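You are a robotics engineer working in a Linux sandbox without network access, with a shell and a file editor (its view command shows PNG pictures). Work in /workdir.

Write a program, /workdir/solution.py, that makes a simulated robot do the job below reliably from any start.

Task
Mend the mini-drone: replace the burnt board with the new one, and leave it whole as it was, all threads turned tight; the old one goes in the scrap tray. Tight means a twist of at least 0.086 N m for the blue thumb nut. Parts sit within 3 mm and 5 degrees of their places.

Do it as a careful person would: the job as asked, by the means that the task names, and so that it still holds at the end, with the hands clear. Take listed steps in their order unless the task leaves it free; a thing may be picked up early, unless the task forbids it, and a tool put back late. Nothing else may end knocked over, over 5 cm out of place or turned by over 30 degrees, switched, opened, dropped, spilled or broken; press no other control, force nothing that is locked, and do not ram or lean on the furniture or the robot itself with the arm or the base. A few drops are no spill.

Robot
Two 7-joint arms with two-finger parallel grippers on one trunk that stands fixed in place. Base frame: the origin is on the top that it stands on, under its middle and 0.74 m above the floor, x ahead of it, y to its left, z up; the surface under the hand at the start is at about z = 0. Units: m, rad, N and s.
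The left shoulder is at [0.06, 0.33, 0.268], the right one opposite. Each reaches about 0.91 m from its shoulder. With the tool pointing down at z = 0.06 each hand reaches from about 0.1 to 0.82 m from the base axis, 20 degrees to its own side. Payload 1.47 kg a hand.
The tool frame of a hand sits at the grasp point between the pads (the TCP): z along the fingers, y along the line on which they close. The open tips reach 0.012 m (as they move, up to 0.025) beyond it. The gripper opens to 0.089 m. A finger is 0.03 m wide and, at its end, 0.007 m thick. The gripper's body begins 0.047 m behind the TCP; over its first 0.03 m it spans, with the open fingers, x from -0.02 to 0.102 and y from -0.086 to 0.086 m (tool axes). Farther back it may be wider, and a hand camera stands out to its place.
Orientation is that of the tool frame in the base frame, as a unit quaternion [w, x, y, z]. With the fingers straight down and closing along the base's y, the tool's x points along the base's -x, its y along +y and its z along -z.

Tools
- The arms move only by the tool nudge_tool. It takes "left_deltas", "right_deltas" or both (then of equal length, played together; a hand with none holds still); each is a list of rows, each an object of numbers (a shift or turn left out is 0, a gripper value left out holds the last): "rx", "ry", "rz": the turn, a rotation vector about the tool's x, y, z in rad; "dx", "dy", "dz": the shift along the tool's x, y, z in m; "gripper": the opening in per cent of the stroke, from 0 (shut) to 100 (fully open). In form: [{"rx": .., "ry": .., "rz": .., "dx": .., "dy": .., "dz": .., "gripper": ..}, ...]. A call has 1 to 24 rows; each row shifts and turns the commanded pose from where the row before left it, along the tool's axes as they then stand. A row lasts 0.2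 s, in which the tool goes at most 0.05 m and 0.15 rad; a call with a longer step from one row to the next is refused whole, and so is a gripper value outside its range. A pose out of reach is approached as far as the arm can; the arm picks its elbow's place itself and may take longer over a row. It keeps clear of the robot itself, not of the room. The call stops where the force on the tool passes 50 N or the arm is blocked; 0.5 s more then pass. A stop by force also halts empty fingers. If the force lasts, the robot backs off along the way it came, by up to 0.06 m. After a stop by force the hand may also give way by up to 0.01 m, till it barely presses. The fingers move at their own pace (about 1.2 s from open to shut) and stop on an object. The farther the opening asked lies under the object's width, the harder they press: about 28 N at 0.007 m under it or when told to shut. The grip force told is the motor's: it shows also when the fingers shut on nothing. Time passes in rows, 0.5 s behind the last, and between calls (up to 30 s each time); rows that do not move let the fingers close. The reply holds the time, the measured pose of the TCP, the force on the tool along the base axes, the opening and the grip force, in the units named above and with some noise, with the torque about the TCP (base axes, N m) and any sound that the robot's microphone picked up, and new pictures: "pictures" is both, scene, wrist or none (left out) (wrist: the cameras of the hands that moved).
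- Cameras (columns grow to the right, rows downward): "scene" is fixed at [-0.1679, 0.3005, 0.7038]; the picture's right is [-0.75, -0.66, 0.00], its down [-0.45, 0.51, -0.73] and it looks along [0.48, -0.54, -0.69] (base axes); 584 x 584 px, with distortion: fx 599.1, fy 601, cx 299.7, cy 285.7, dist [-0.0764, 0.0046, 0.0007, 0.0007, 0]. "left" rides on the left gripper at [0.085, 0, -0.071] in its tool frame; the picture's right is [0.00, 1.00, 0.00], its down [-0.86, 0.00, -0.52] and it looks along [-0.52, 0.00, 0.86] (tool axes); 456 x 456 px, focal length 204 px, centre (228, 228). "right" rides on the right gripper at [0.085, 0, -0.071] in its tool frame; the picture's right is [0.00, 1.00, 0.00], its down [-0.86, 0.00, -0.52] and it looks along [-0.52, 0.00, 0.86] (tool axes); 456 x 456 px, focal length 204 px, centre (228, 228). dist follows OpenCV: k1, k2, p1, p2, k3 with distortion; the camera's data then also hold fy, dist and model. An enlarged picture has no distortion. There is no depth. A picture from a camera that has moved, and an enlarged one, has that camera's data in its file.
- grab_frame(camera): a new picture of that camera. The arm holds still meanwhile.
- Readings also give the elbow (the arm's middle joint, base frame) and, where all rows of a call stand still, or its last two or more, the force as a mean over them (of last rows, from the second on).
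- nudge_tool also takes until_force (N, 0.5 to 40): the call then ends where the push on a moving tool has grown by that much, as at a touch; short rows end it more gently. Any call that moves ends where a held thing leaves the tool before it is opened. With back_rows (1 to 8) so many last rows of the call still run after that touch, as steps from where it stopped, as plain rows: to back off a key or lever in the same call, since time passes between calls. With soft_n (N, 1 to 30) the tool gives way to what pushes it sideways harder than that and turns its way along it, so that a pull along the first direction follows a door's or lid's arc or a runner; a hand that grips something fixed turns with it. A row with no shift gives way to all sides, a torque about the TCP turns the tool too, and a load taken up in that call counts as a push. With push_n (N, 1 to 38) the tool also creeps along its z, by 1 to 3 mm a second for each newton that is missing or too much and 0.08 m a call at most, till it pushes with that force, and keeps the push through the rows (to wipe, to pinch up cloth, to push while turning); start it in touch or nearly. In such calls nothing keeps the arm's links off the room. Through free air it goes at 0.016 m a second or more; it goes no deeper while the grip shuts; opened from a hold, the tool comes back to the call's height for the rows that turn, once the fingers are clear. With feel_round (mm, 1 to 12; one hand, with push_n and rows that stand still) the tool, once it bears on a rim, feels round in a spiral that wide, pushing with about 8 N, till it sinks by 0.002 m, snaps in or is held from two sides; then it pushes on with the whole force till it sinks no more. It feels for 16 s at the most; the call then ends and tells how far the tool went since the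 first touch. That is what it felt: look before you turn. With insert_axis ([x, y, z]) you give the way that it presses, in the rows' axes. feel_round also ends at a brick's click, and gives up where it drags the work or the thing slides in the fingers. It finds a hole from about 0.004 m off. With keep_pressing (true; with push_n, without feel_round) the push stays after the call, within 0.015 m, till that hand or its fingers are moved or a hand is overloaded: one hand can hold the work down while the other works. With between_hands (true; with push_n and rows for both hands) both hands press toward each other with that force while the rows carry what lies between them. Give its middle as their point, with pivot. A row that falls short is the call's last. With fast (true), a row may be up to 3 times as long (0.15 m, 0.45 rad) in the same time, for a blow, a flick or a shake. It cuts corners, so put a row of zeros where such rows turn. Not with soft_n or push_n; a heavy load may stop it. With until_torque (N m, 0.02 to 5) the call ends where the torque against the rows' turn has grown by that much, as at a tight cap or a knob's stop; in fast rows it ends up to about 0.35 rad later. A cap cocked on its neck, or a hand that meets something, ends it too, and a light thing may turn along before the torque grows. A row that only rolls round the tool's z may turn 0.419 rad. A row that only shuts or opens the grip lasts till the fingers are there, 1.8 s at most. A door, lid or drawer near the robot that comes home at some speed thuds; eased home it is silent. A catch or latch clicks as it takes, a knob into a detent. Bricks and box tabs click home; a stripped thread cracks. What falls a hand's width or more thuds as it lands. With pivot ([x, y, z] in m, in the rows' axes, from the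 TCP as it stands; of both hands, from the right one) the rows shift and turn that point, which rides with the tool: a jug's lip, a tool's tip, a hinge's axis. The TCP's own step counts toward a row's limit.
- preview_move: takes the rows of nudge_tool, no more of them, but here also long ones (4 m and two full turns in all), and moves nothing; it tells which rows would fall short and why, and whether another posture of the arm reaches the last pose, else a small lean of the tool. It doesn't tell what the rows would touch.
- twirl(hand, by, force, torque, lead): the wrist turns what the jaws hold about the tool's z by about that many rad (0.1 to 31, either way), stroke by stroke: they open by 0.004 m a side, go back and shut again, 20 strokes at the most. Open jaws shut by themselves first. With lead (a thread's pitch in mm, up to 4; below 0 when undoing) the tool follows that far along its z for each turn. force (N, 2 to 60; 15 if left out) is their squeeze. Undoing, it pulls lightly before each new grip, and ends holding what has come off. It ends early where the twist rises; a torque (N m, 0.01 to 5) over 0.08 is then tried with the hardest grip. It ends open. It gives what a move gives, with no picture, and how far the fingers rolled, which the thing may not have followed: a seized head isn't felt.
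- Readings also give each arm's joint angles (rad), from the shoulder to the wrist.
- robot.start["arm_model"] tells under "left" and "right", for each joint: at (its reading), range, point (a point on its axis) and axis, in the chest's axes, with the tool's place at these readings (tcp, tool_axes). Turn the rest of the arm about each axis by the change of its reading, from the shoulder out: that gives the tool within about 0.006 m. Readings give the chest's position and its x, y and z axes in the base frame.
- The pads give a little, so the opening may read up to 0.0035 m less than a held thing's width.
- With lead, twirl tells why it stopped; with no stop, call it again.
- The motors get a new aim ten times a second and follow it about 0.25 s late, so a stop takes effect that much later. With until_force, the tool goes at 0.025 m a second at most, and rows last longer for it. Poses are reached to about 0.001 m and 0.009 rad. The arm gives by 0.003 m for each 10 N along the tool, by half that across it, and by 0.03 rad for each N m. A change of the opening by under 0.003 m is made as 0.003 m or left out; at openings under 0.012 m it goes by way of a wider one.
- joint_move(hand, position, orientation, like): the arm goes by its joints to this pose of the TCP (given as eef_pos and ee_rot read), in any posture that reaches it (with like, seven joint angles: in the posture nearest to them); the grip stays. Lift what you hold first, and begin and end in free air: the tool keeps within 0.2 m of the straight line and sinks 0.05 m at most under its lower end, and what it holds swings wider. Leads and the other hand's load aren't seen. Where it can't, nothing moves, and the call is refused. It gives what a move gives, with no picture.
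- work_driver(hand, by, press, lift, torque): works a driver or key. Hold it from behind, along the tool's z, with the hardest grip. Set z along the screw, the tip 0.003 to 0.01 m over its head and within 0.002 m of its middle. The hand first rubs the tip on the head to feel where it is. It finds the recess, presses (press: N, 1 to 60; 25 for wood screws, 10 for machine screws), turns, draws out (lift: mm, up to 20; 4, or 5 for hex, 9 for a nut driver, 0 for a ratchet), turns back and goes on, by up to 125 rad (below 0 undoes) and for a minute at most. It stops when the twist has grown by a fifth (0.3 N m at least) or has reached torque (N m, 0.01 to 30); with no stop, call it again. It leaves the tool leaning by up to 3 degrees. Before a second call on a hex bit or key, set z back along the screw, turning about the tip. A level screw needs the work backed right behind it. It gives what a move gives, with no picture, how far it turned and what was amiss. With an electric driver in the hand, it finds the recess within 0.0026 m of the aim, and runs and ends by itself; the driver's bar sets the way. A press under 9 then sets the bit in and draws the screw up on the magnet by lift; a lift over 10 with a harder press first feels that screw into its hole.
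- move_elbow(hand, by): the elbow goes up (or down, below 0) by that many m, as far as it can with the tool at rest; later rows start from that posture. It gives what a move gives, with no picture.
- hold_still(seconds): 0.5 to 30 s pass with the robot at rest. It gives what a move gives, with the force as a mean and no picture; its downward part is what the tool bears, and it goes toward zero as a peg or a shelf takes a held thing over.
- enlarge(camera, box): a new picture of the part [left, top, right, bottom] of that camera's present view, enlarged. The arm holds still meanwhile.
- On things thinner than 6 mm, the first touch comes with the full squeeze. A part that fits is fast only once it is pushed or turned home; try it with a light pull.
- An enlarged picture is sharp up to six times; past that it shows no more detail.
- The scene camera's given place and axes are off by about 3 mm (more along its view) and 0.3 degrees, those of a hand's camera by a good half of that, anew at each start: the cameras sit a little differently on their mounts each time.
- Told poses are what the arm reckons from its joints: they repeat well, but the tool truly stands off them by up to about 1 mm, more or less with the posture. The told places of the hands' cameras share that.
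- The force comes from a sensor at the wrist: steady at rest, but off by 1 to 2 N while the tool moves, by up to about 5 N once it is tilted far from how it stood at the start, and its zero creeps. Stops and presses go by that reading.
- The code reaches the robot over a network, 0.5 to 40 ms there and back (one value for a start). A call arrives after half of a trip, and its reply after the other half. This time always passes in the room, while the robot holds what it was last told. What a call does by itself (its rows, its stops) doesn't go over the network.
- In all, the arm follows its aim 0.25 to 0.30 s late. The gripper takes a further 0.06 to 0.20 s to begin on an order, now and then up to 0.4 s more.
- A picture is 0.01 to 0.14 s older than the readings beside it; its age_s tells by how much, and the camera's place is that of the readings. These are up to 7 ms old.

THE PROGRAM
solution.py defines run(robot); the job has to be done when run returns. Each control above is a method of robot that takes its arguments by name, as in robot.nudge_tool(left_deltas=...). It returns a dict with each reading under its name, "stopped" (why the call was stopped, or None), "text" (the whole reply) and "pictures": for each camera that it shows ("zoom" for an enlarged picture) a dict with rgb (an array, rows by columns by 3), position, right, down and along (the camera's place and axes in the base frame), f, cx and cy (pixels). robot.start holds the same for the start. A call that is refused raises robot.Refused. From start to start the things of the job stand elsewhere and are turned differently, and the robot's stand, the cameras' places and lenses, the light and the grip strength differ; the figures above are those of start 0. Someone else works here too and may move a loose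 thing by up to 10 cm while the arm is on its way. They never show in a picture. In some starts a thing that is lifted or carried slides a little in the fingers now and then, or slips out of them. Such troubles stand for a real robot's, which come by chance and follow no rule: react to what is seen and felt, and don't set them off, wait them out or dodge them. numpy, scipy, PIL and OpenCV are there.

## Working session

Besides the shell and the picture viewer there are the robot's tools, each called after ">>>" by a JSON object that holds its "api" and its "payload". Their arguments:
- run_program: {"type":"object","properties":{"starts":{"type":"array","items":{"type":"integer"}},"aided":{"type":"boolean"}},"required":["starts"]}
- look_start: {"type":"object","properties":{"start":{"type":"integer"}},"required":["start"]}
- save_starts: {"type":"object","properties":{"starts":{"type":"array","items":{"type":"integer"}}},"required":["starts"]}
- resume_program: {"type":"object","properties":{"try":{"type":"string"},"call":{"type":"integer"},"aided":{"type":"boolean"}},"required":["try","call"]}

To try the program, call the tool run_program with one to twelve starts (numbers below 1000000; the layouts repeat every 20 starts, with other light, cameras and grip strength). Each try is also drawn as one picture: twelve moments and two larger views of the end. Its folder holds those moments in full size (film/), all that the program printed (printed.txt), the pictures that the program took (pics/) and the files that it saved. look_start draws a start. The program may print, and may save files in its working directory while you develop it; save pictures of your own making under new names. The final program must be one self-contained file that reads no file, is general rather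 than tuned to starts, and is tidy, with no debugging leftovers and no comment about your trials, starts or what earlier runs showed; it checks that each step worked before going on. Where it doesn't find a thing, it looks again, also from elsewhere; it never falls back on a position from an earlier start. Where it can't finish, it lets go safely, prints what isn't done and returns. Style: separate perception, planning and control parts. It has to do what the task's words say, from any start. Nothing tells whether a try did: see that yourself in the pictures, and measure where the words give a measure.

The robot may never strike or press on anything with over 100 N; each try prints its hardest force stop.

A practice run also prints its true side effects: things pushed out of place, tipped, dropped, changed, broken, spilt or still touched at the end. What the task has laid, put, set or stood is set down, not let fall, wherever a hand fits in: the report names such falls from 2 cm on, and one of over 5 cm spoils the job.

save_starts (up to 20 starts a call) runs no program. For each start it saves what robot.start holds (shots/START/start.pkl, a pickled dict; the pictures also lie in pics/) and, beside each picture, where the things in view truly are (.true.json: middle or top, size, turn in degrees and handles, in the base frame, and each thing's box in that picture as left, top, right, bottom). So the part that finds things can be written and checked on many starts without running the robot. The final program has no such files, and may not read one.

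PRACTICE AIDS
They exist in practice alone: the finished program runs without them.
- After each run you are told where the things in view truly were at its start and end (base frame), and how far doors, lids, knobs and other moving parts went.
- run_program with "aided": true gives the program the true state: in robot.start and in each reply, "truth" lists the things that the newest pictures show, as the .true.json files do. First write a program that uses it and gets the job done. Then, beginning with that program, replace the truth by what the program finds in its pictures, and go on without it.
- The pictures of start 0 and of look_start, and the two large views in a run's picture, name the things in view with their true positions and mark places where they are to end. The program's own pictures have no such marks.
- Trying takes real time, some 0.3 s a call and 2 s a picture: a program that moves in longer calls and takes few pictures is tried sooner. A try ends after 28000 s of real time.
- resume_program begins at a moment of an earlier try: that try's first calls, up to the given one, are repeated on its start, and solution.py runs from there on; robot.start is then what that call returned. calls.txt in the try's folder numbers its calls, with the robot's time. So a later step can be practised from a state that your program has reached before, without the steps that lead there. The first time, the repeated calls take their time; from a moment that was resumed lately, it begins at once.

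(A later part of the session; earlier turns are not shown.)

```bash
cd /workdir; cat src/20_fit.py src/30_table.py
```

```text
# ======================================================================================
# Perception: pictures and edge fits
# ======================================================================================

class View:
    """A picture with its camera.

    mount corrects the told camera in its own axes.
    """

    def __init__(self, picture, mount=np.zeros(6)):
        self.rgb = np.asarray(picture["rgb"], np.float32)
        axes = np.array([picture["right"], picture["down"], picture["along"]], float).T
        self.told = pose(picture["position"], Rotation.from_matrix(axes).as_matrix())
        self.focal = np.array([picture["f"], picture.get("fy", picture["f"])])
        self.centre = np.array([picture["cx"], picture["cy"]]) - 0.5
        self.bend = picture.get("dist", (0, 0))[:2]
        self.mixed = cv2.GaussianBlur(self.rgb @ MIXES.T, (0, 0), 1.0)
        self.correct(mount)
        self.open = np.ones(self.rgb.shape[:2], np.uint8)

    def hide(self, boxes):
        """Leave out what lies behind these boxes, each given by its corners."""
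        for corners in boxes:
            cv2.fillConvexPoly(self.open, cv2.convexHull(self.project(corners).clip(-1e4, 1e4).astype(np.int32)), 0)

    def correct(self, mount):
        self.mount = np.array(mount, float)
        self.camera = self.told @ pose(mount[:3], turn(mount[3:]))
        self.eye = self.camera[:3, 3]

    def seen_from(self, frame):
        """The same picture, with its camera given in that frame."""
        other = copy.copy(self)
        other.told = inverse(frame) @ self.told
        other.correct(self.mount)
        return other

    def project(self, points):
        local = (points - self.eye) @ self.camera[:3, :3]
        flat = local[..., :2] / np.maximum(local[..., 2:], 1e-3)
        spread = np.minimum((flat ** 2).sum(-1, keepdims=True), 1.0)
        return flat * (1 + self.bend[0] * spread + self.bend[1] * spread ** 2) * self.focal + self.centre

    def grain_at(self, point):
        """Metres a pixel at that point."""
        return float((point - self.eye) @ self.camera[:3, 2] / self.focal[0])

    def shows(self, pixels):
        last = np.array(self.rgb.shape[1::-1]) - 1
        cells = np.round(pixels).clip(0, last).astype(int)
        return np.all((pixels > 1) & (pixels < last - 1), axis=-1) & (self.open[cells[..., 1], cells[..., 0]] > 0)


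def find_edges(view, model, frame, reach):
    """Look across each model edge, up to reach metres to either side, for the picture's edge.

    Gives the samples in view, their normals in the picture, where along the normal
    the edge lies, and whether one was found.
    """
    points, tangents, mixes = model.edges_from(carry(inverse(frame), view.eye))
    pixels = view.project(carry(frame, points))
    shown = view.shows(pixels)
    points, tangents, mixes, pixels = points[shown], tangents[shown], mixes[shown], pixels[shown]
    if len(points) == 0:
        return points, pixels, np.zeros(0), np.zeros(0, bool)
    along = view.project(carry(frame, points + 1e-4 * tangents)) - pixels
    along /= np.linalg.norm(along, axis=1, keepdims=True) + 1e-12
    outward = np.c_[-along[:, 1], along[:, 0]]
    span = max(2.0, reach / view.grain_at(frame[:3, 3]))
    offsets = np.arange(-np.ceil(span) - 2, np.ceil(span) + 2.1, 0.5)
    grid = (pixels[:, None] + offsets[None, :, None] * outward[:, None]).astype(np.float32)
    rows = np.arange(len(points))
    profile = cv2.remap(view.mixed, grid[..., 0], grid[..., 1], cv2.INTER_LINEAR,
                        borderMode=cv2.BORDER_REPLICATE)[rows, :, mixes]
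    fall, offsets = profile[:, :-4] - profile[:, 4:], offsets[2:-2]
    peak = (fall[:, 1:-1] >= fall[:, :-2]) & (fall[:, 1:-1] > fall[:, 2:])
    best = 1 + np.argmax(peak * fall[:, 1:-1] * np.exp(-0.5 * (offsets[1:-1] / span) ** 2), axis=1)
    before, top, after = fall[rows, best - 1], fall[rows, best], fall[rows, best + 1]
    found = peak[rows, best - 1] & (top > 4)
    for mix in set(mixes):
        found[mixes == mix] &= top[mixes == mix] > 0.2 * np.percentile(top[mixes == mix], 80)
    offset = offsets[best] + 0.25 * (after - before) / np.maximum(2 * top - before - after, 1e-6) * found
    return points, outward, (pixels * outward).sum(1) + offset, found


def edge_misses(view, frame, edges):
    """How far, in metres, the found edges lie from the model's."""
    points, outward, where, _ = edges
    return (where - (view.project(carry(frame, points)) * outward).sum(1)) * view.grain_at(frame[:3, 3])


def support(views, model, frame):
    """The share of the model's edges that the pictures bear out."""
    hits = []
    for view in views:
        edges = find_edges(view, model, frame, 0.8 * MM)
        near = max(0.25 * MM, 0.7 * view.grain_at(frame[:3, 3]))
        hits.append(edges[3] & (np.abs(edge_misses(view, frame, edges)) < near))
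    hits = np.concatenate(hits)
    return hits.sum() / max(len(hits), 30)


# How far a fit may stray from its guess: along x, y and z, and turning about them.
FREE = np.array([0.02, 0.02, 0.01, 0.5, 0.5, 0.5])
LYING = np.array([0.02, 0.02, 0.003, 2e-4, 2e-4, 0.5])
AT_HEIGHT = np.array([0.02, 0.02, 2e-5, 2e-4, 2e-4, 0.5])
IN_JAWS = np.array([0.002, 0.0005, 0.005, 0.002, 0.1, 0.005])      # in the tool's axes
MOUNT_SLACK = np.array([0.002, 0.002, 0.004, 0.003, 0.003, 0.003])


def fit(views, model, guess, slack=FREE, reach=2.5 * MM, axes=np.eye(3), with_mount=False):
    """Move the model from its guess till its edges lie on those in the pictures.

    With with_mount the hand camera's mount is corrected too. Gives the pose and its support.
    """
    def apply(values):
        if with_mount:
            for view in views:
                view.correct(values[6:])
        return pivot @ pose(values[:3], turn(values[3:6])) @ inverse(pivot) @ guess

    def misses(values):
        frame = apply(values)
        return np.concatenate([edge_misses(view, frame, found)[found[3]] for view, found in zip(views, edges)])

    pivot = pose(carry(guess, [0, 0, model.size[2] / 2]), axes)
    values = np.r_[np.zeros(6), views[0].mount] if with_mount else np.zeros(6)
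    slack = np.r_[slack, MOUNT_SLACK] if with_mount else slack
    for span in np.geomspace(reach, 0.5 * MM, 7):
        edges = [find_edges(view, model, apply(values), span) for view in views]
        if sum(found[3].sum() for found in edges) < 12:
            return apply(values), 0.0
        for _ in range(3):
            miss = misses(values)
            slope = np.array([misses(values + step) - miss for step in 1e-6 * np.eye(len(values))]).T / 1e-6
            weight = 1 / (1 + (miss / (0.3 * span)) ** 2) ** 2 / (0.6 * span) ** 2
            values = values - np.linalg.solve(slope.T @ (weight[:, None] * slope) + np.diag(slack ** -2.0),
                                              slope.T @ (weight * miss) + values / slack ** 2)
    frame = apply(values)
    return frame, support(views, model, frame)


# ======================================================================================
# Perception: the table from above
# ======================================================================================

class Grid:
    """Square cells on a level plane; columns run along the base's x and rows along its y."""

    def __init__(self, x0, x1, y0, y1, grain):
        self.corner, self.grain = np.array([x0, y0]), grain
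        self.x, self.y = np.meshgrid(np.arange(x0, x1, grain), np.arange(y0, y1, grain))

    def place(self, cell):
        return self.corner + np.asarray(cell) * self.grain

    def read(self, layer, points):
        cells = np.round((np.asarray(points)[..., :2] - self.corner) / self.grain).astype(int)
        return layer[cells[..., 1].clip(0, layer.shape[0] - 1), cells[..., 0].clip(0, layer.shape[1] - 1)]

    def near(self, point, radius):
        return np.hypot(self.x - point[0], self.y - point[1]) < radius

    def under(self, frame, half_x, half_y):
        along, dx, dy = heading(yaw_of(frame)), self.x - frame[0, 3], self.y - frame[1, 3]
        return (np.abs(dx * along[0] + dy * along[1]) < half_x) & (np.abs(dy * along[0] - dx * along[1]) < half_y)

    def brush(self, width):
        return cv2.getStructuringElement(cv2.MORPH_ELLIPSE, (2 * round(width / self.grain / 2) + 1,) * 2)

    def depth_in(self, mask):
        return cv2.distanceTransform(mask.astype(np.uint8), cv2.DIST_L2, 5) * self.grain

    def flatten(self, view, z):
        """The picture laid onto the plane at height z, and the cells that it shows."""
        pixels = view.project(np.stack([self.x, self.y, np.full_like(self.x, z)], -1)).astype(np.float32)
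        shrink = self.grain / view.grain_at(np.array([self.x.mean(), self.y.mean(), z]))
        rgb = cv2.GaussianBlur(view.rgb, (0, 0), 0.4 * shrink) if shrink > 1.5 else view.rgb
        rgb = cv2.remap(rgb, pixels[..., 0], pixels[..., 1], cv2.INTER_LINEAR, borderMode=cv2.BORDER_REPLICATE)
        return rgb, view.shows(pixels)


TABLE = Grid(0.0, 0.58, -0.50, 0.28, 1.5 * MM)


def patch(point, half, grain=0.6 * MM):
    return Grid(point[0] - half, point[0] + half, point[1] - half, point[1] + half, grain)


def coloured(rgb, name):
    red, green, blue = np.moveaxis(rgb + 3, -1, 0)
    if name == "teal":
        return (green > 1.7 * red) & (blue > 0.75 * green) & (blue < 1.3 * green) & (green > 30)
    if name == "blue":
        glaring = (blue > 235) & (blue > 1.3 * red) & (blue > 1.05 * green)
        return (blue > 1.45 * green) & (blue > 2 * red) & (blue > 45) | glaring
    if name == "red":
        return (red > 1.9 * green) & (blue < 1.25 * green) & (red > 40)
    if name == "pink":
        return (red > 1.25 * green) & (red < 2.1 * green) & (blue > 1.03 * green) & (green > 45)
    return (red > 1.5 * green) & (green > 1.25 * blue) & (red > 28)         # scorched brown


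def blobs(grid, view, z, colour, least, most, gaps=0.005):
    """Patches of that colour and area on the plane z, as level poses with x along their length."""
    rgb, shown = grid.flatten(view, z)
    mask = (coloured(cv2.GaussianBlur(rgb, (0, 0), 0.7), colour) & shown).astype(np.uint8)
    mask = cv2.morphologyEx(mask, cv2.MORPH_CLOSE, grid.brush(gaps))
    found = []
    for outline in cv2.findContours(mask, cv2.RETR_EXTERNAL, cv2.CHAIN_APPROX_NONE)[0]:
        area = (cv2.contourArea(cv2.convexHull(outline)) + len(outline) / 2) * grid.grain ** 2
        if least < area < most:
            middle, (wide, high), angle = cv2.minAreaRect(outline)
            score = 1 - abs(np.log(area / np.sqrt(least * most))) / np.log(most / least)
            found.append((score, level([*grid.place(middle), z], np.radians(angle + 90 * (high > wide)))))
    return sorted(found, key=lambda item: -item[0])


def peaks(grid, z, scores, yaws, count, apart):
    """The best of the scores, no nearer to each other than apart, as (score, level pose)."""
    found = []
    for _ in range(count):
        row, column = np.unravel_index(np.argmax(scores), scores.shape)
        place = grid.place((column, row))
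        found.append((scores[row, column], level([*place, z], yaws[row, column])))
        scores = np.where(grid.near(place, apart), -1, scores)
    return found


def busy_spots(grid, view, z, size, where, count):
    """Places of that size on the plane z that are full of detail amid plain surroundings, whatever their colour."""
    rgb, shown = grid.flatten(view, z)
    light = np.log(rgb.mean(-1) + 15)
    detail = np.abs(cv2.GaussianBlur(light, (0, 0), 0.7) - cv2.GaussianBlur(light, (0, 0), 2.5))
    spot, whole = (grid.brush(times * size).astype(np.float32) for times in (1.1, 2.2))
    ring = whole - np.pad(spot, (len(whole) - len(spot)) // 2)
    inside, around = (cv2.filter2D(detail, -1, mask / mask.sum()) for mask in (spot, ring))
    scores = np.where(shown & where, (inside - around) / (inside + around + 0.05), -1)
    return peaks(grid, z, scores, np.zeros(scores.shape), count, 0.7 * size)


def likenesses(grid, view, z, model, where, step, count, full_turn=2 * np.pi):
    """The places on the plane z that look most like the model's painting, with their scores."""
    rgb, shown = grid.flatten(view, z)
    best, best_yaw = np.full(shown.shape, -1.0), np.zeros(shown.shape)
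    for yaw in np.arange(0, full_turn - 1e-6, step):
        painting, mask = model.picture(yaw, grid.grain)
        mean = (painting * mask[..., None]).sum((0, 1)) / mask.sum()
        pattern = (painting - mean) * mask[..., None]
        agree = sum(cv2.filter2D(rgb[..., c], -1, pattern[..., c]) for c in range(3))
        spread = cv2.filter2D((rgb ** 2).sum(-1), -1, mask) - (cv2.filter2D(rgb, -1, mask) ** 2).sum(-1) / mask.sum()
        score = agree / np.sqrt((pattern ** 2).sum() * (np.maximum(spread, 0) + 150 * mask.sum()))
        best_yaw[score > best] = yaw
        best = np.maximum(best, score)
    return peaks(grid, z, np.where(shown & where, best, -1), best_yaw, count, 0.6 * model.size[0])


def sightings(grid, view, model, z, where=True):
    """Where a part that stands at height z may be, best first, as (score, pose)."""
    coarse = grid.grain > 1 * MM
    if model is CANOPY:
        found = blobs(grid, view, z + 0.01, "teal", 0.0022, 0.0075)
    elif model is NUT:
        found = blobs(grid, view, z + 0.007, "blue", 0.00009, 0.0006, gaps=0.003)
    elif model is DRONE:
        found = likenesses(grid, view, z + 0.028, model, where, np.radians(7.5), 2, np.pi)
    elif model is BOARD:
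        found = likenesses(grid, view, z + 0.007, model, where, np.radians(15 if coarse else 10), 4 if coarse else 2)
        if coarse:
            found += busy_spots(grid, view, z + 0.005, model.size[0], where, 6)
    else:
        found = likenesses(grid, view, z, model, where, np.radians(6), 1)
    where = np.broadcast_to(where, grid.x.shape)
    return [(score, level([*frame[:2, 3], z], yaw_of(frame))) for score, frame in found
            if score > 0.3 and grid.read(where, frame[:2, 3])]


def leaning_boards(view, centre):
    """The likeliest poses of a board that leans on something near that place."""
    found = []
    for lean, toward in itertools.product((0.35, 0.7), np.arange(8) * np.pi / 4):
        slope = pose(centre, turn(lean * heading(toward)))
        found += [(score, slope @ frame) for score, frame in sightings(patch((0, 0), 0.05), view.seen_from(slope), BOARD, 0.0)]
    yield from (frame for _, frame in sorted(found, key=lambda item: -item[0])[:4])


def agreed(per_view, gap=0.02):
    """Sightings of several views merged; those that several views share come first."""
    merged = []
    for score, frame in sorted(sum(per_view, []), key=lambda item: -item[0]):
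        same = [item for item in merged if flat_gap(item[1][:2, 3], frame[:2, 3]) < gap]
        if same:
            same[0][0] += score
        else:
            merged.append([score, frame])
    return sorted(merged, key=lambda item: -item[0])


def regions_with(mask, seeds):
    """The connected regions of the mask that hold any of the seed cells."""
    labels = cv2.connectedComponents(mask.astype(np.uint8))[1]
    return mask & np.isin(labels, labels[seeds & mask])


def bare_table(views, drone):
    """The cells that show plain table in every view that has them; blank paper farther off is left out."""
    seen, taken = np.zeros((2,) + TABLE.x.shape, bool)
    for view in views:
        rgb, shown = TABLE.flatten(view, 0.0)
        rgb = cv2.GaussianBlur(rgb, (0, 0), 0.8) + 5
        light = rgb.mean(-1)
        tint = rgb / light[..., None]
        middle = shown & (TABLE.x < 0.4)
        if middle.sum() < 1000:
            continue
        stained = np.abs(tint - np.median(tint[middle], axis=0)).max(-1) > 0.11
        dark = light < 0.45 * np.median(light[middle])
        marked = np.abs(light / cv2.GaussianBlur(light, (0, 0), 2.5) - 1) > 0.055
        seen |= shown
        taken |= shown & (stained | dark | marked)
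    taken = cv2.morphologyEx(taken.astype(np.uint8), cv2.MORPH_CLOSE, TABLE.brush(0.02))
    count, labels, stats, _ = cv2.connectedComponentsWithStats(taken)
    specks = stats[:, cv2.CC_STAT_AREA] * TABLE.grain ** 2 < 3e-5
    plain = (seen & ((taken == 0) | specks[labels])).astype(np.uint8)
    plain[[0, -1]] = plain[:, [0, -1]] = 0
    return regions_with(cv2.morphologyEx(plain, cv2.MORPH_OPEN, TABLE.brush(0.02)) > 0, TABLE.x < drone[0, 3] + 0.1)


def scorched_area(view, board):
    """Square metres of brown burn marks on a board."""
    grid = patch(board[:2, 3], 0.02, 0.3 * MM)
    rgb, shown = grid.flatten(view, board[2, 3] + 0.007)
    brown = coloured(cv2.GaussianBlur(rgb, (0, 0), 1.0), "brown") & shown & grid.under(board, 0.013, 0.015)
    return cv2.morphologyEx(brown.astype(np.uint8), cv2.MORPH_OPEN, grid.brush(1.2 * MM)).sum() * grid.grain ** 2


def on_plane(view, frame, z):
    """The pose moved along the line of sight to the height z."""
    sight = view.eye - frame[:3, 3]
    return shifted(frame, sight * (z - frame[2, 3]) / sight[2])


def fit_in_depth(views, model, start, slack):
    """Fit a part whose height and tilt are open, from starts along the first camera's line of sight."""
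    tilts = [(0, 0)] + [(0.2 * x, 0.2 * y) for x, y in rectangle(-1, 1, -1, 1) if slack is FREE]
    best = start, 0.0
    for (about_x, about_y), rise in itertools.product(tilts, (0, 0.006, -0.006)):
        guess = on_plane(views[0], start, start[2, 3] + rise) @ pose(axes=turn([about_x, about_y, 0]))
        best = max(best, fit(views, model, guess, slack), key=lambda item: item[1])
        if not 0.12 < best[1] < 0.72:
            break
    frame, share = best
    return (frame, share) if tilt_of(frame) > 0.05 else (level(frame[:3, 3], yaw_of(frame)), share)


def fit_loose_nut(views, start, grounds):
    """Fit a nut that may stand, be upside down, lean or lie on its side, at one of the heights in grounds."""
    def worth(found):
        frame, share = found
        underside = carry(frame, half)[2] - (NUT.size[2] if abs(frame[2, 2]) > 0.9 else NUT.size[0]) / 2
        return share + 0.015 * frame[2, 2] - 25 * min(np.abs(grounds - underside).min(), 0.004)

    half = NUT.size * [0, 0, 0.5]
    stances = [([0, 0, 0], LYING), ([np.pi, 0, 0], LYING)]
    stances += [(lean * heading(k * np.pi / 4), FREE) for lean in (np.pi / 4, np.pi / 2) for k in range(8)]
    return max((fit(views, NUT, start @ pose(half, turn(lean)) @ pose(-half), slack) for lean, slack in stances), key=worth)


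def recognise(views, part, guess, slack, grounds=None):
    """The part's pose in close pictures of the place where it was guessed to be, or None.

    A part that lies loose may be at any of the heights in grounds.
    """
    model, planes = part.model, [guess[2, 3]]
    for z in () if grounds is None else grounds:
        planes += [z] * int(np.abs(np.subtract(planes, z)).min() > 0.006)
    best = None, 0.55
    for centre in (on_plane(views[0], guess, z)[:3, 3] for z in planes if views):
        reach = 0.02 if model is NUT and grounds is None else 0.035 + 0.6 * model.size[0]
        seen = agreed([sightings(patch(centre, reach), view, model, centre[2]) for view in views[:2]], gap=0.003)
        starts = [start for _, start in sorted(seen, key=lambda item: flat_gap(item[1][:2, 3], centre) - 0.1 * item[0])]
        leaning = leaning_boards(views[0], centre) if model is BOARD and grounds is not None else ()
        for start in itertools.chain(starts, [level(centre, yaw_of(guess))], leaning):
            if model is CANOPY:
                start = start if np.cos(yaw_of(start) - yaw_of(guess)) > 0 else start @ HALF_TURN
                start = fit(views[:1], CANOPY_SHELL, start, AT_HEIGHT, reach=6 * MM)[0]
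            if model is NUT and grounds is not None:
                frame, share = fit_loose_nut(views, start, grounds)
            else:
                frame, share = fit_in_depth(views, model, fit(views[:1], model, start, AT_HEIGHT)[0], slack)
            if share > best[1] and (part.burnt is None or part.burnt == (scorched_area(views[0], frame) > 2e-5)):
                best = frame, share
                break
        if best[1] > 0.7:
            break
    return best[0]


def mount_from(views, frames, z):
    """The true place of a part at height z, and the shift of the camera, from where views at several yaws saw it."""
    yaws = [turn([0, 0, yaw_of(view.told)]) for view in views]
    terms = np.vstack([np.c_[np.eye(2), -yaw[:2, :2]] for yaw in yaws])
    x, y, across, along = np.linalg.lstsq(terms, np.ravel([frame[:2, 3] for frame in frames]), rcond=None)[0]
    up = z - np.mean([frame[2, 3] for frame in frames])
    return np.array([x, y, z]), np.r_[views[0].told[:3, :3].T @ yaws[0] @ [across, along, up], 0, 0, 0]
```

```bash
cd /workdir; cat src/40_plan.py
```

```text
# ======================================================================================
# Planning
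# ======================================================================================

MAST = np.array([0.0, 0.0])
LEFT_SHOULDER = np.array([0.06, 0.33])
RIGHT_SHOULDER = np.array([0.06, -0.33])
OPEN_AIR = np.array([0.32, 0.0])        # well clear of all three
CRUISE = 0.135            # height of the TCP at which hand and load pass over the work
REACH = 0.69              # from the shoulder, with the fingers pointing down
STROKE = 0.089
FINGER_HALF_WIDTH, FINGER_THICKNESS = 0.015, 0.007
STEADYING_GAP, STEADYING_LEAN = 0.04, 0.65      # of the right hand while it holds the drone down
MOST_PITCH = 1.1          # with the camera up, before the wrist comes too near the table
WRIST_SWEEP = 2.6         # to either side, in screwing strokes
CAMERA_BACK = box([0.102], (-0.03, 0.03), (-0.08, -0.047))
HAND_BODY = np.vstack([box(np.linspace(-0.02, 0.035, 3), np.linspace(-0.075, 0.075, 7), [-0.047]),
                       box(np.linspace(0.055, 0.102, 3), np.linspace(-0.03, 0.03, 3), [-0.047]),
                       *[np.c_[disc(0, 0, 0.05, 8), np.full(8, z)] for z in (-0.08, -0.13, -0.18, -0.23)]])
WRIST_CAP = box((-0.05, 0, 0.05), (-0.05, 0, 0.05), [-0.09])


def tip_reach(opening):
    """How far the fingertips reach beyond the TCP."""
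    return np.interp(opening, [0, 0.016, 0.034, 0.045, 0.06, 0.089], [0.0243, 0.0251, 0.0246, 0.0235, 0.0209, 0.0123])


def easy_yaw(place):
    """The yaw of the tool at which the wrist's last joint stands in the middle of its range."""
    return np.pi + np.arctan2(place[1] - LEFT_SHOULDER[1], place[0] - LEFT_SHOULDER[0])


def wrist_angle(frame):
    return wrap(tool_yaw(frame) - easy_yaw(frame[:3, 3]))


def rows_along(poses, stride=0.03, swing=0.145):
    """The rows that take the tool through the poses without winding the wrist past its ends."""
    rows = []
    for start, end in zip(poses, poses[1:]):
        yaws = [easy_yaw(frame[:3, 3]) + wrist_angle(frame) for frame in (start, end)]
        leans = [turn([0, 0, -yaw]) @ frame[:3, :3] for yaw, frame in zip(yaws, (start, end))]
        lean, way = turn_vector(leans[0].T @ leans[1]), end[:3, 3] - start[:3, 3]
        count = int(max(np.linalg.norm(way) / stride, (abs(yaws[1] - yaws[0]) + np.linalg.norm(lean)) / swing)) + 1
        steps = [pose(start[:3, 3] + s * way, turn([0, 0, np.interp(s, [0, 1], yaws)]) @ leans[0] @ turn(s * lean))
                 for s in np.linspace(0, 1, count + 1)]
        for step in (inverse(a) @ b for a, b in zip(steps, steps[1:])):
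            rows.append(dict(zip(("dx", "dy", "dz", "rx", "ry", "rz"), map(float, (*step[:3, 3], *turn_vector(step))))))
    return rows


def route(start, goal):
    """Poses from start to goal: up, across where the hand is free to turn, and down."""
    def way_out(frame):
        above = raised(frame, max(0.0, CRUISE - frame[2, 3]))
        clear = above.copy()
        for column in (MAST, RIGHT_SHOULDER):
            clear[:2, 3] = column + (clear[:2, 3] - column) * max(1.0, 0.19 / flat_gap(clear[:2, 3], column))
        return [frame, above, clear]

    turning = np.linalg.norm(turn_vector(inverse(start) @ goal))
    if flat_gap(start[:2, 3], goal[:2, 3]) < 0.07 and turning < 0.35:
        top = max(start[2, 3], goal[2, 3])
        poses = [start, raised(start, top - start[2, 3]), raised(goal, top - goal[2, 3]), goal]
    else:
        poses = way_out(start) + way_out(goal)[::-1]
    return [start] + [a for a, b in zip(poses[1:], poses) if not np.allclose(a, b, atol=1e-3) and a is not goal] + [goal]


class Layout:
    """What a survey shows of the table: the tray, the pad, bare cells, and how high the rest may stand."""

    def __init__(self, views, drone):
        self.tray = self.pad = None
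        self.renew(views)
        self.bare = bare_table(views, drone)
        known = TABLE.under(drone, 0.115, 0.115)
        for frame, half in ((self.pad, 0.057), (self.tray, 0.065)):
            if frame is not None:
                known |= TABLE.under(frame, half, half)
        bulky = cv2.morphologyEx((~self.bare & ~known).astype(np.uint8), cv2.MORPH_OPEN, TABLE.brush(0.065)) > 0
        far_edge = (TABLE.x > TABLE.x.max() - 0.01) & (np.abs(TABLE.y - drone[1, 3]) < 0.1)
        leaflet = np.cumsum(regions_with(bulky, far_edge) & (TABLE.x > drone[0, 3]), axis=1) > 0
        self.bare &= ~leaflet
        self.depth = TABLE.depth_in(bulky | leaflet)
        slope = np.maximum(self.depth, np.cumsum(leaflet, axis=1) * TABLE.grain)      # the leaflet rises from its foot
        self.bulk = (bulky | leaflet) * np.clip(0.035 + 1.3 * slope, np.where(leaflet & (TABLE.y < 0.1), 0, 0.09), 0.27)
        self.furnish(drone, [])

    def renew(self, views):
        trays = agreed([blobs(TABLE, view, 0.012, "red", 0.006, 0.02) for view in views])
        pads = agreed([blobs(TABLE, view, PAD_HEIGHT, "pink", 0.004, 0.011) for view in views])
        self.tray = trays[0][1] if trays else self.tray
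        self.pad = pads[0][1] if pads else self.pad

    def furnish(self, drone, parts):
        """Work out the heights, and the room on the bare table, with the drone and these parts in their places."""
        blocks = [(TABLE.near(duct, DUCT_RADIUS + 0.003), DUCT_HEIGHT) for duct in carry(drone, DUCTS)]
        blocks.append((TABLE.under(drone, 0.046, 0.024), PLATE_Z))
        blocks += [(TABLE.near(stud, 0.005), PLATE_Z + STUD_HEIGHT) for stud in carry(drone, STUDS)]
        for part in parts:
            size = np.full(3, part.width) if part.toppled else part.model.size
            blocks.append((TABLE.under(level(part.middle, yaw_of(part.pose)), *size[:2] / 2), part.middle[2] + size[2] / 2))
        if self.pad is not None:
            blocks.append((TABLE.under(self.pad, 0.045, 0.045), PAD_HEIGHT))
        if self.tray is not None:
            whole = TABLE.under(self.tray, 0.053, 0.053)
            blocks += [(whole, TRAY_FLOOR), (whole & ~TABLE.under(self.tray, 0.044, 0.044), TRAY.size[2])]
        self.things = np.max([cells * height for cells, height in blocks], axis=0)
        self.heights = np.maximum(self.things, self.bulk)
        self.free = self.bare & ~TABLE.near(drone[:2, 3], 0.11) & (TABLE.depth_in(self.things == 0) > 0.008)
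        return self

    def grounds_near(self, point, radius):
        """The heights of what a thing may lie on there."""
        return np.unique(np.r_[0.0, self.things[TABLE.near(point, radius)]].round(3))

    def settled(self, frame):
        """The pose of a part that lies flat, set onto the table, the pad or the tray's floor if it is about that high."""
        grounds = self.grounds_near(frame[:2, 3], 0.01)
        drop = min(frame[2, 3] - grounds[grounds < 0.01], key=abs)
        return raised(frame, -drop) if tilt_of(frame) < 0.01 and abs(drop) < 0.004 else frame

    def crowding(self, points):
        """How deep, in metres, these points of an arm may dip into what stands around."""
        dips = np.maximum(TABLE.read(self.heights, points) + 0.01 - points[:, 2], 0)
        return float(dips.sum() / 30 + dips.max() / 6)


def wrist_underside(frame):
    """Points under the left arm's wrist, which stands off the tool's axis toward the shoulder."""
    axis = frame[:3, 2]
    offset = np.cross(axis, np.cross(heading(easy_yaw(frame[:3, 3])), axis))
    return frame[:3, 3] - 0.247 * axis + 0.076 * offset / np.linalg.norm(offset) + WRIST_CAP


def awkwardness(frame, layout):
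    """A cost for a pose of the tool: crowding, nearness to the robot's columns, an arm or a wrist near its ends."""
    body = carry(frame, HAND_BODY)
    crowding = layout.crowding(body) + 3 * layout.crowding(wrist_underside(frame))
    columns = sum(max(0.0, room - np.linalg.norm(body[:, :2] - column, axis=1).min())
                  for column, room in ((MAST, 0.1), (RIGHT_SHOULDER, 0.125)))
    wrist = abs(wrist_angle(frame))
    stretch = max(0.0, flat_gap(carry(frame, [0, 0, -0.25]), LEFT_SHOULDER) - REACH)
    return 150 * crowding + 25 * columns + 30 * stretch + 0.05 * wrist + 20 * max(0.0, wrist - 2.7)


def by_cost(options):
    """The options of these (cost, option) pairs, cheapest first, without those that would surely hit something."""
    return [option for cost, option in sorted(options, key=lambda item: item[0]) if cost < 8]


def lookouts(point, yaw, layout):
    """Pairs of tool poses whose camera looks down on the point from two sides, best first."""
    options = []
    for swing, (cost, leads) in itertools.product(np.arange(-3, 5) * np.pi / 4,
                                                  ((0, (0.06, 0)), (0.6, (0, -0.055)), (1.2, (-0.05, -0.1)))):
        pair = [tool_pose(point + lead * heading(yaw + swing) + [0, 0, 0.11], yaw + swing) for lead in leads]
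        options.append((cost + 0.15 * abs(swing) + max(awkwardness(frame, layout) for frame in pair), pair))
    return by_cost(options)


def fingertips(part):
    """Points on the ends of the fingers, from shut on the part to open around it."""
    sides = np.outer([1, -1], np.linspace(part.width / 2, part.opening / 2 + FINGER_THICKNESS, 3)).ravel()
    return box(np.linspace(-FINGER_HALF_WIDTH, FINGER_HALF_WIDTH, 7), sides, [tip_reach(part.width)])


def footing(part, grip):
    """The table's pose in the tool frame when the load stands on it; a toppled nut is tipped up as far as it can be."""
    if part.model is not NUT or grip[2, 2] < -0.8:
        return grip
    axes = (FINGERS_DOWN @ turn([0, min(np.arccos(-grip[2, 2]), MOST_PITCH), 0])).T
    middle = carry(grip, [0, 0, part.model.size[2] / 2])
    return pose(middle - axes[:, 2] * max(part.width / 2, ((middle - fingertips(part)) @ axes[:, 2]).max()), axes)


def parking_poses(part, foot, yaw, layout, near, shunned):
    """Tool poses that stand the held part on bare table where it can be taken again, best first.

    They keep away from the (place, radius) pairs in shunned.
    """
    half_x, half_y, _ = part.model.size / 2
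    retakes = [plain_grasp(part, np.eye(4), quarter) for quarter in (0, 2)]
    footprint = np.vstack([box(np.linspace(-half_x, half_x, 9), np.linspace(-half_y, half_y, 5), [0]),
                           carry(inverse(foot), fingertips(part)), carry(retakes[0], fingertips(part))])
    free = np.all([layout.free] + [~TABLE.near(*circle) for circle in shunned], axis=0)
    usable = (free & (TABLE.y > -0.4) & TABLE.near(LEFT_SHOULDER, REACH) & ~TABLE.near(LEFT_SHOULDER, 0.24)
              & ~TABLE.near(MAST, 0.14) & ~TABLE.near(RIGHT_SHOULDER, 0.18))[::7, ::7]
    spots = np.c_[TABLE.x[::7, ::7][usable], TABLE.y[::7, ::7][usable], np.zeros(usable.sum())]
    room, options = TABLE.depth_in(free), []
    for swing in np.arange(-5, 7) * np.pi / 6:
        stand = level([0, 0, 0], yaw + swing - tool_yaw(inverse(foot)))
        margins = TABLE.read(room, spots[:, None] + carry(stand, footprint)).min(1)
        for spot, margin in zip(spots[margins > 0.004], margins[margins > 0.004]):
            tool = shifted(stand @ inverse(foot), spot)
            cost = 0.1 * abs(swing) + 4 * flat_gap(spot, near) + 50 * max(0.0, 0.015 - margin)
            cost += 8 * max(0.0, 0.2 - flat_gap(spot, MAST)) + 3 * max(0.0, flat_gap(spot, LEFT_SHOULDER) - 0.55)
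            again = min(awkwardness(shifted(stand @ retake, spot), layout) for retake in retakes)
            options.append((cost + 3 * max(awkwardness(tool, layout), again), tool))
    return by_cost(options)


def tray_poses(tray, grip, layout):
    """Tool poses that lay the held board on the tray's floor, the fingers clear of its rim."""
    options = []
    for quarter, along, across, pitch in itertools.product(range(4), (0, 0.02, -0.02), (0, 0.01, -0.01), (0, 0.25, -0.25)):
        square = level([*tray[:2, 3], TRAY_FLOOR], yaw_of(tray) + quarter * np.pi / 2)
        tool = square @ pose([along, across, 0.017 * abs(pitch)], turn([0, pitch, 0])) @ inverse(grip)
        options.append((10 * abs(along) + 30 * abs(across) + 3 * abs(pitch) + awkwardness(tool, layout), tool))
    return by_cost(options)


def steadying_poses(drone, layout, used):
    """Poses of the right tool with both fingertips on a duct's rim, leaning away from the nuts.

    Those on the right arm's side of the drone, and away from the poses used before, come first.
    """
    studs = carry(drone, STUDS)
    chord = np.sqrt(DUCT_RADIUS ** 2 - (STEADYING_GAP / 2 + FINGER_THICKNESS / 2) ** 2)
    options = []
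    for duct, toward in itertools.product(carry(drone, DUCTS), np.radians(np.arange(-130, 41, 10))):
        axes = turn([0, 0, toward + np.pi]) @ turn([0, -STEADYING_LEAN, 0]) @ FINGERS_DOWN
        touch = np.array([*duct[:2], DUCT_HEIGHT]) + chord * heading(toward)
        tool = pose(touch - axes @ [FINGER_HALF_WIDTH, 0, tip_reach(STEADYING_GAP)], axes)
        wrist = carry(tool, [0, 0, -0.25])
        near_nuts = 0.1 - ((touch - studs) @ heading(toward)).min()
        folded = max(0.0, 0.29 - flat_gap(wrist, RIGHT_SHOULDER)) + max(0.0, RIGHT_SHOULDER[1] - 0.05 - wrist[1])
        cost = 300 * layout.crowding(carry(tool, HAND_BODY)) + 30 * near_nuts + 20 * (folded + max(0.0, touch[1] - drone[1, 3]))
        options.append((cost + sum(flat_gap(tool[:2, 3], old[:2, 3]) < 0.03 for old in used), tool))
    return by_cost(options)


def plain_grasp(part, frame, quarter=0):
    """The tool square over the part, its fingertips a little above the part's underside."""
    return frame @ tool_pose([0, 0, part.tip_height + tip_reach(part.width)], quarter * np.pi / 2)


def mounted_grasps(part, layout):
    """Tool poses that take a part off the drone, best first."""
    tools = [plain_grasp(part, part.pose, quarter) for quarter in (part.quarters if part.model is NUT else (0, 2))]
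    return by_cost([(awkwardness(tool, layout), tool) for tool in tools])


def screwing_grasp(nut, wrist):
    return plain_grasp(nut, level(nut.pose[:3, 3], easy_yaw(nut.pose[:3, 3]) + wrist))


def free_sweep(nut, other):
    """The widest range of wrist angles round a nut in which the camera passes clear of the other tool's wrist."""
    def clear(wrist):
        corners = carry(inverse(other) @ screwing_grasp(nut, wrist), CAMERA_BACK)
        corners[:, 2] = np.maximum(corners[:, 2] + 0.077, 0)
        return np.linalg.norm(corners, axis=1).min() > 0.058

    runs = [list(run) for free, run in itertools.groupby(np.linspace(-WRIST_SWEEP, WRIST_SWEEP, 53), clear) if free]
    widest = max(runs, key=len)
    return widest[0], widest[-1]


def bite(part, tool, frame):
    """How much of the part's two sides the fingers would hold."""
    half, top = part.model.size[1] / 2, part.model.size[2]
    rim = carry(inverse(tool) @ frame, box(np.linspace(-half, half, 9), np.linspace(-half, half, 9), [top]))
    sides = [rim[(sign * rim[:, 1] > 0.6 * half) & (np.abs(rim[:, 0]) < FINGER_HALF_WIDTH)] for sign in (1, -1)]
    return min(np.clip(tip_reach(part.width) - side[:, 2], 0, top).mean() if len(side) else 0.0 for side in sides)


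def off_the_ground(tool, part, layout):
    """The tool drawn back till its fingertips are clear of all that lies under them."""
    points = carry(tool, fingertips(part))
    return tool @ pose([0, 0, max(0.0, (TABLE.read(layout.things, points) + 0.0015 - points[:, 2]).max()) / tool[2, 2]])


def grasps(part, layout):
    """Tool poses that take a loose part, best first. Where there is little room it is taken off its middle."""
    frame, tip = part.pose, tip_reach(part.width)
    upright = level(frame[:3, 3], yaw_of(frame))
    tilt = turn_vector(frame[:3, :3] @ upright[:3, :3].T)
    offsets = {NUT: (0.01, -0.01), CANOPY: (0.024, -0.024)}.get(part.model, ())
    stances = [(0, pitch) for pitch in (0, 0.3, -0.3, 0.5, -0.5)] + [(along, 0) for along in offsets]
    options = []
    for quarter, follow, (along, pitch) in itertools.product(part.quarters, (1, 0.5, 0) if tilt_of(frame) else (1,), stances):
        axes = turn(follow * tilt) @ plain_grasp(part, upright, quarter)[:3, :3] @ turn([0, pitch, 0])
        tool = off_the_ground(pose(carry(frame, [0, 0, part.tip_height]) + axes @ [along, 0, -tip], axes), part, layout)
        cost = 1.5 * (part.model is BOARD and quarter % 2) + 2 * abs(pitch) + 70 * abs(along) + 0.3 * (1 - follow)
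        options.append((cost + 600 * max(0.0, 0.0055 - bite(part, tool, frame)) + awkwardness(tool, layout), tool))
    return by_cost(options)


def righting_grasps(nut, layout):
    """Tool poses that take a toppled nut by the corner of the fingers that will be lowest, best first.

    It comes up in one go if its top faces the camera; any other hold only moves it on.
    """
    top = nut.pose[:3, 2]
    on_side = top[2] > -0.7
    options = []
    for swing, along in itertools.product((0, 0.3, -0.3, np.pi) if on_side else np.arange(24) * np.pi / 12, (0.007, 0.011)):
        tool = tool_pose(nut.middle + [0, 0, tip_reach(nut.width) - 0.006], np.arctan2(-top[1], -top[0]) + swing)
        clear = off_the_ground(tool @ pose([along, 0, 0]), nut, layout)
        options.append((on_side * abs(swing) + 50 * along + 600 * (clear - tool)[2, 3] + awkwardness(clear, layout), clear))
    return by_cost(options)


def held_as(part, tool):
    """The part's pose in the tool frame once the jaws have centred and squared it."""
    grip = inverse(tool) @ part.pose
    axis = grip[:3, np.argmax(np.abs(grip[1, :2]))]
    if part.model is NUT:
        axis = np.cross(grip[:3, 2], np.cross([0, 1, 0], grip[:3, 2]))
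        side = axis / np.linalg.norm(axis)
        grip[:3, :2] = np.c_[np.cross(side, grip[:3, 2]), side]
        axis = side
    middle = carry(grip, [0, 0, part.model.size[2] / 2]) * [1, 0, 1]
    axes = turn(np.cross(axis, [0, np.sign(axis[1]), 0])) @ grip[:3, :3]
    return pose(middle - axes[:, 2] * part.model.size[2] / 2, axes)
```

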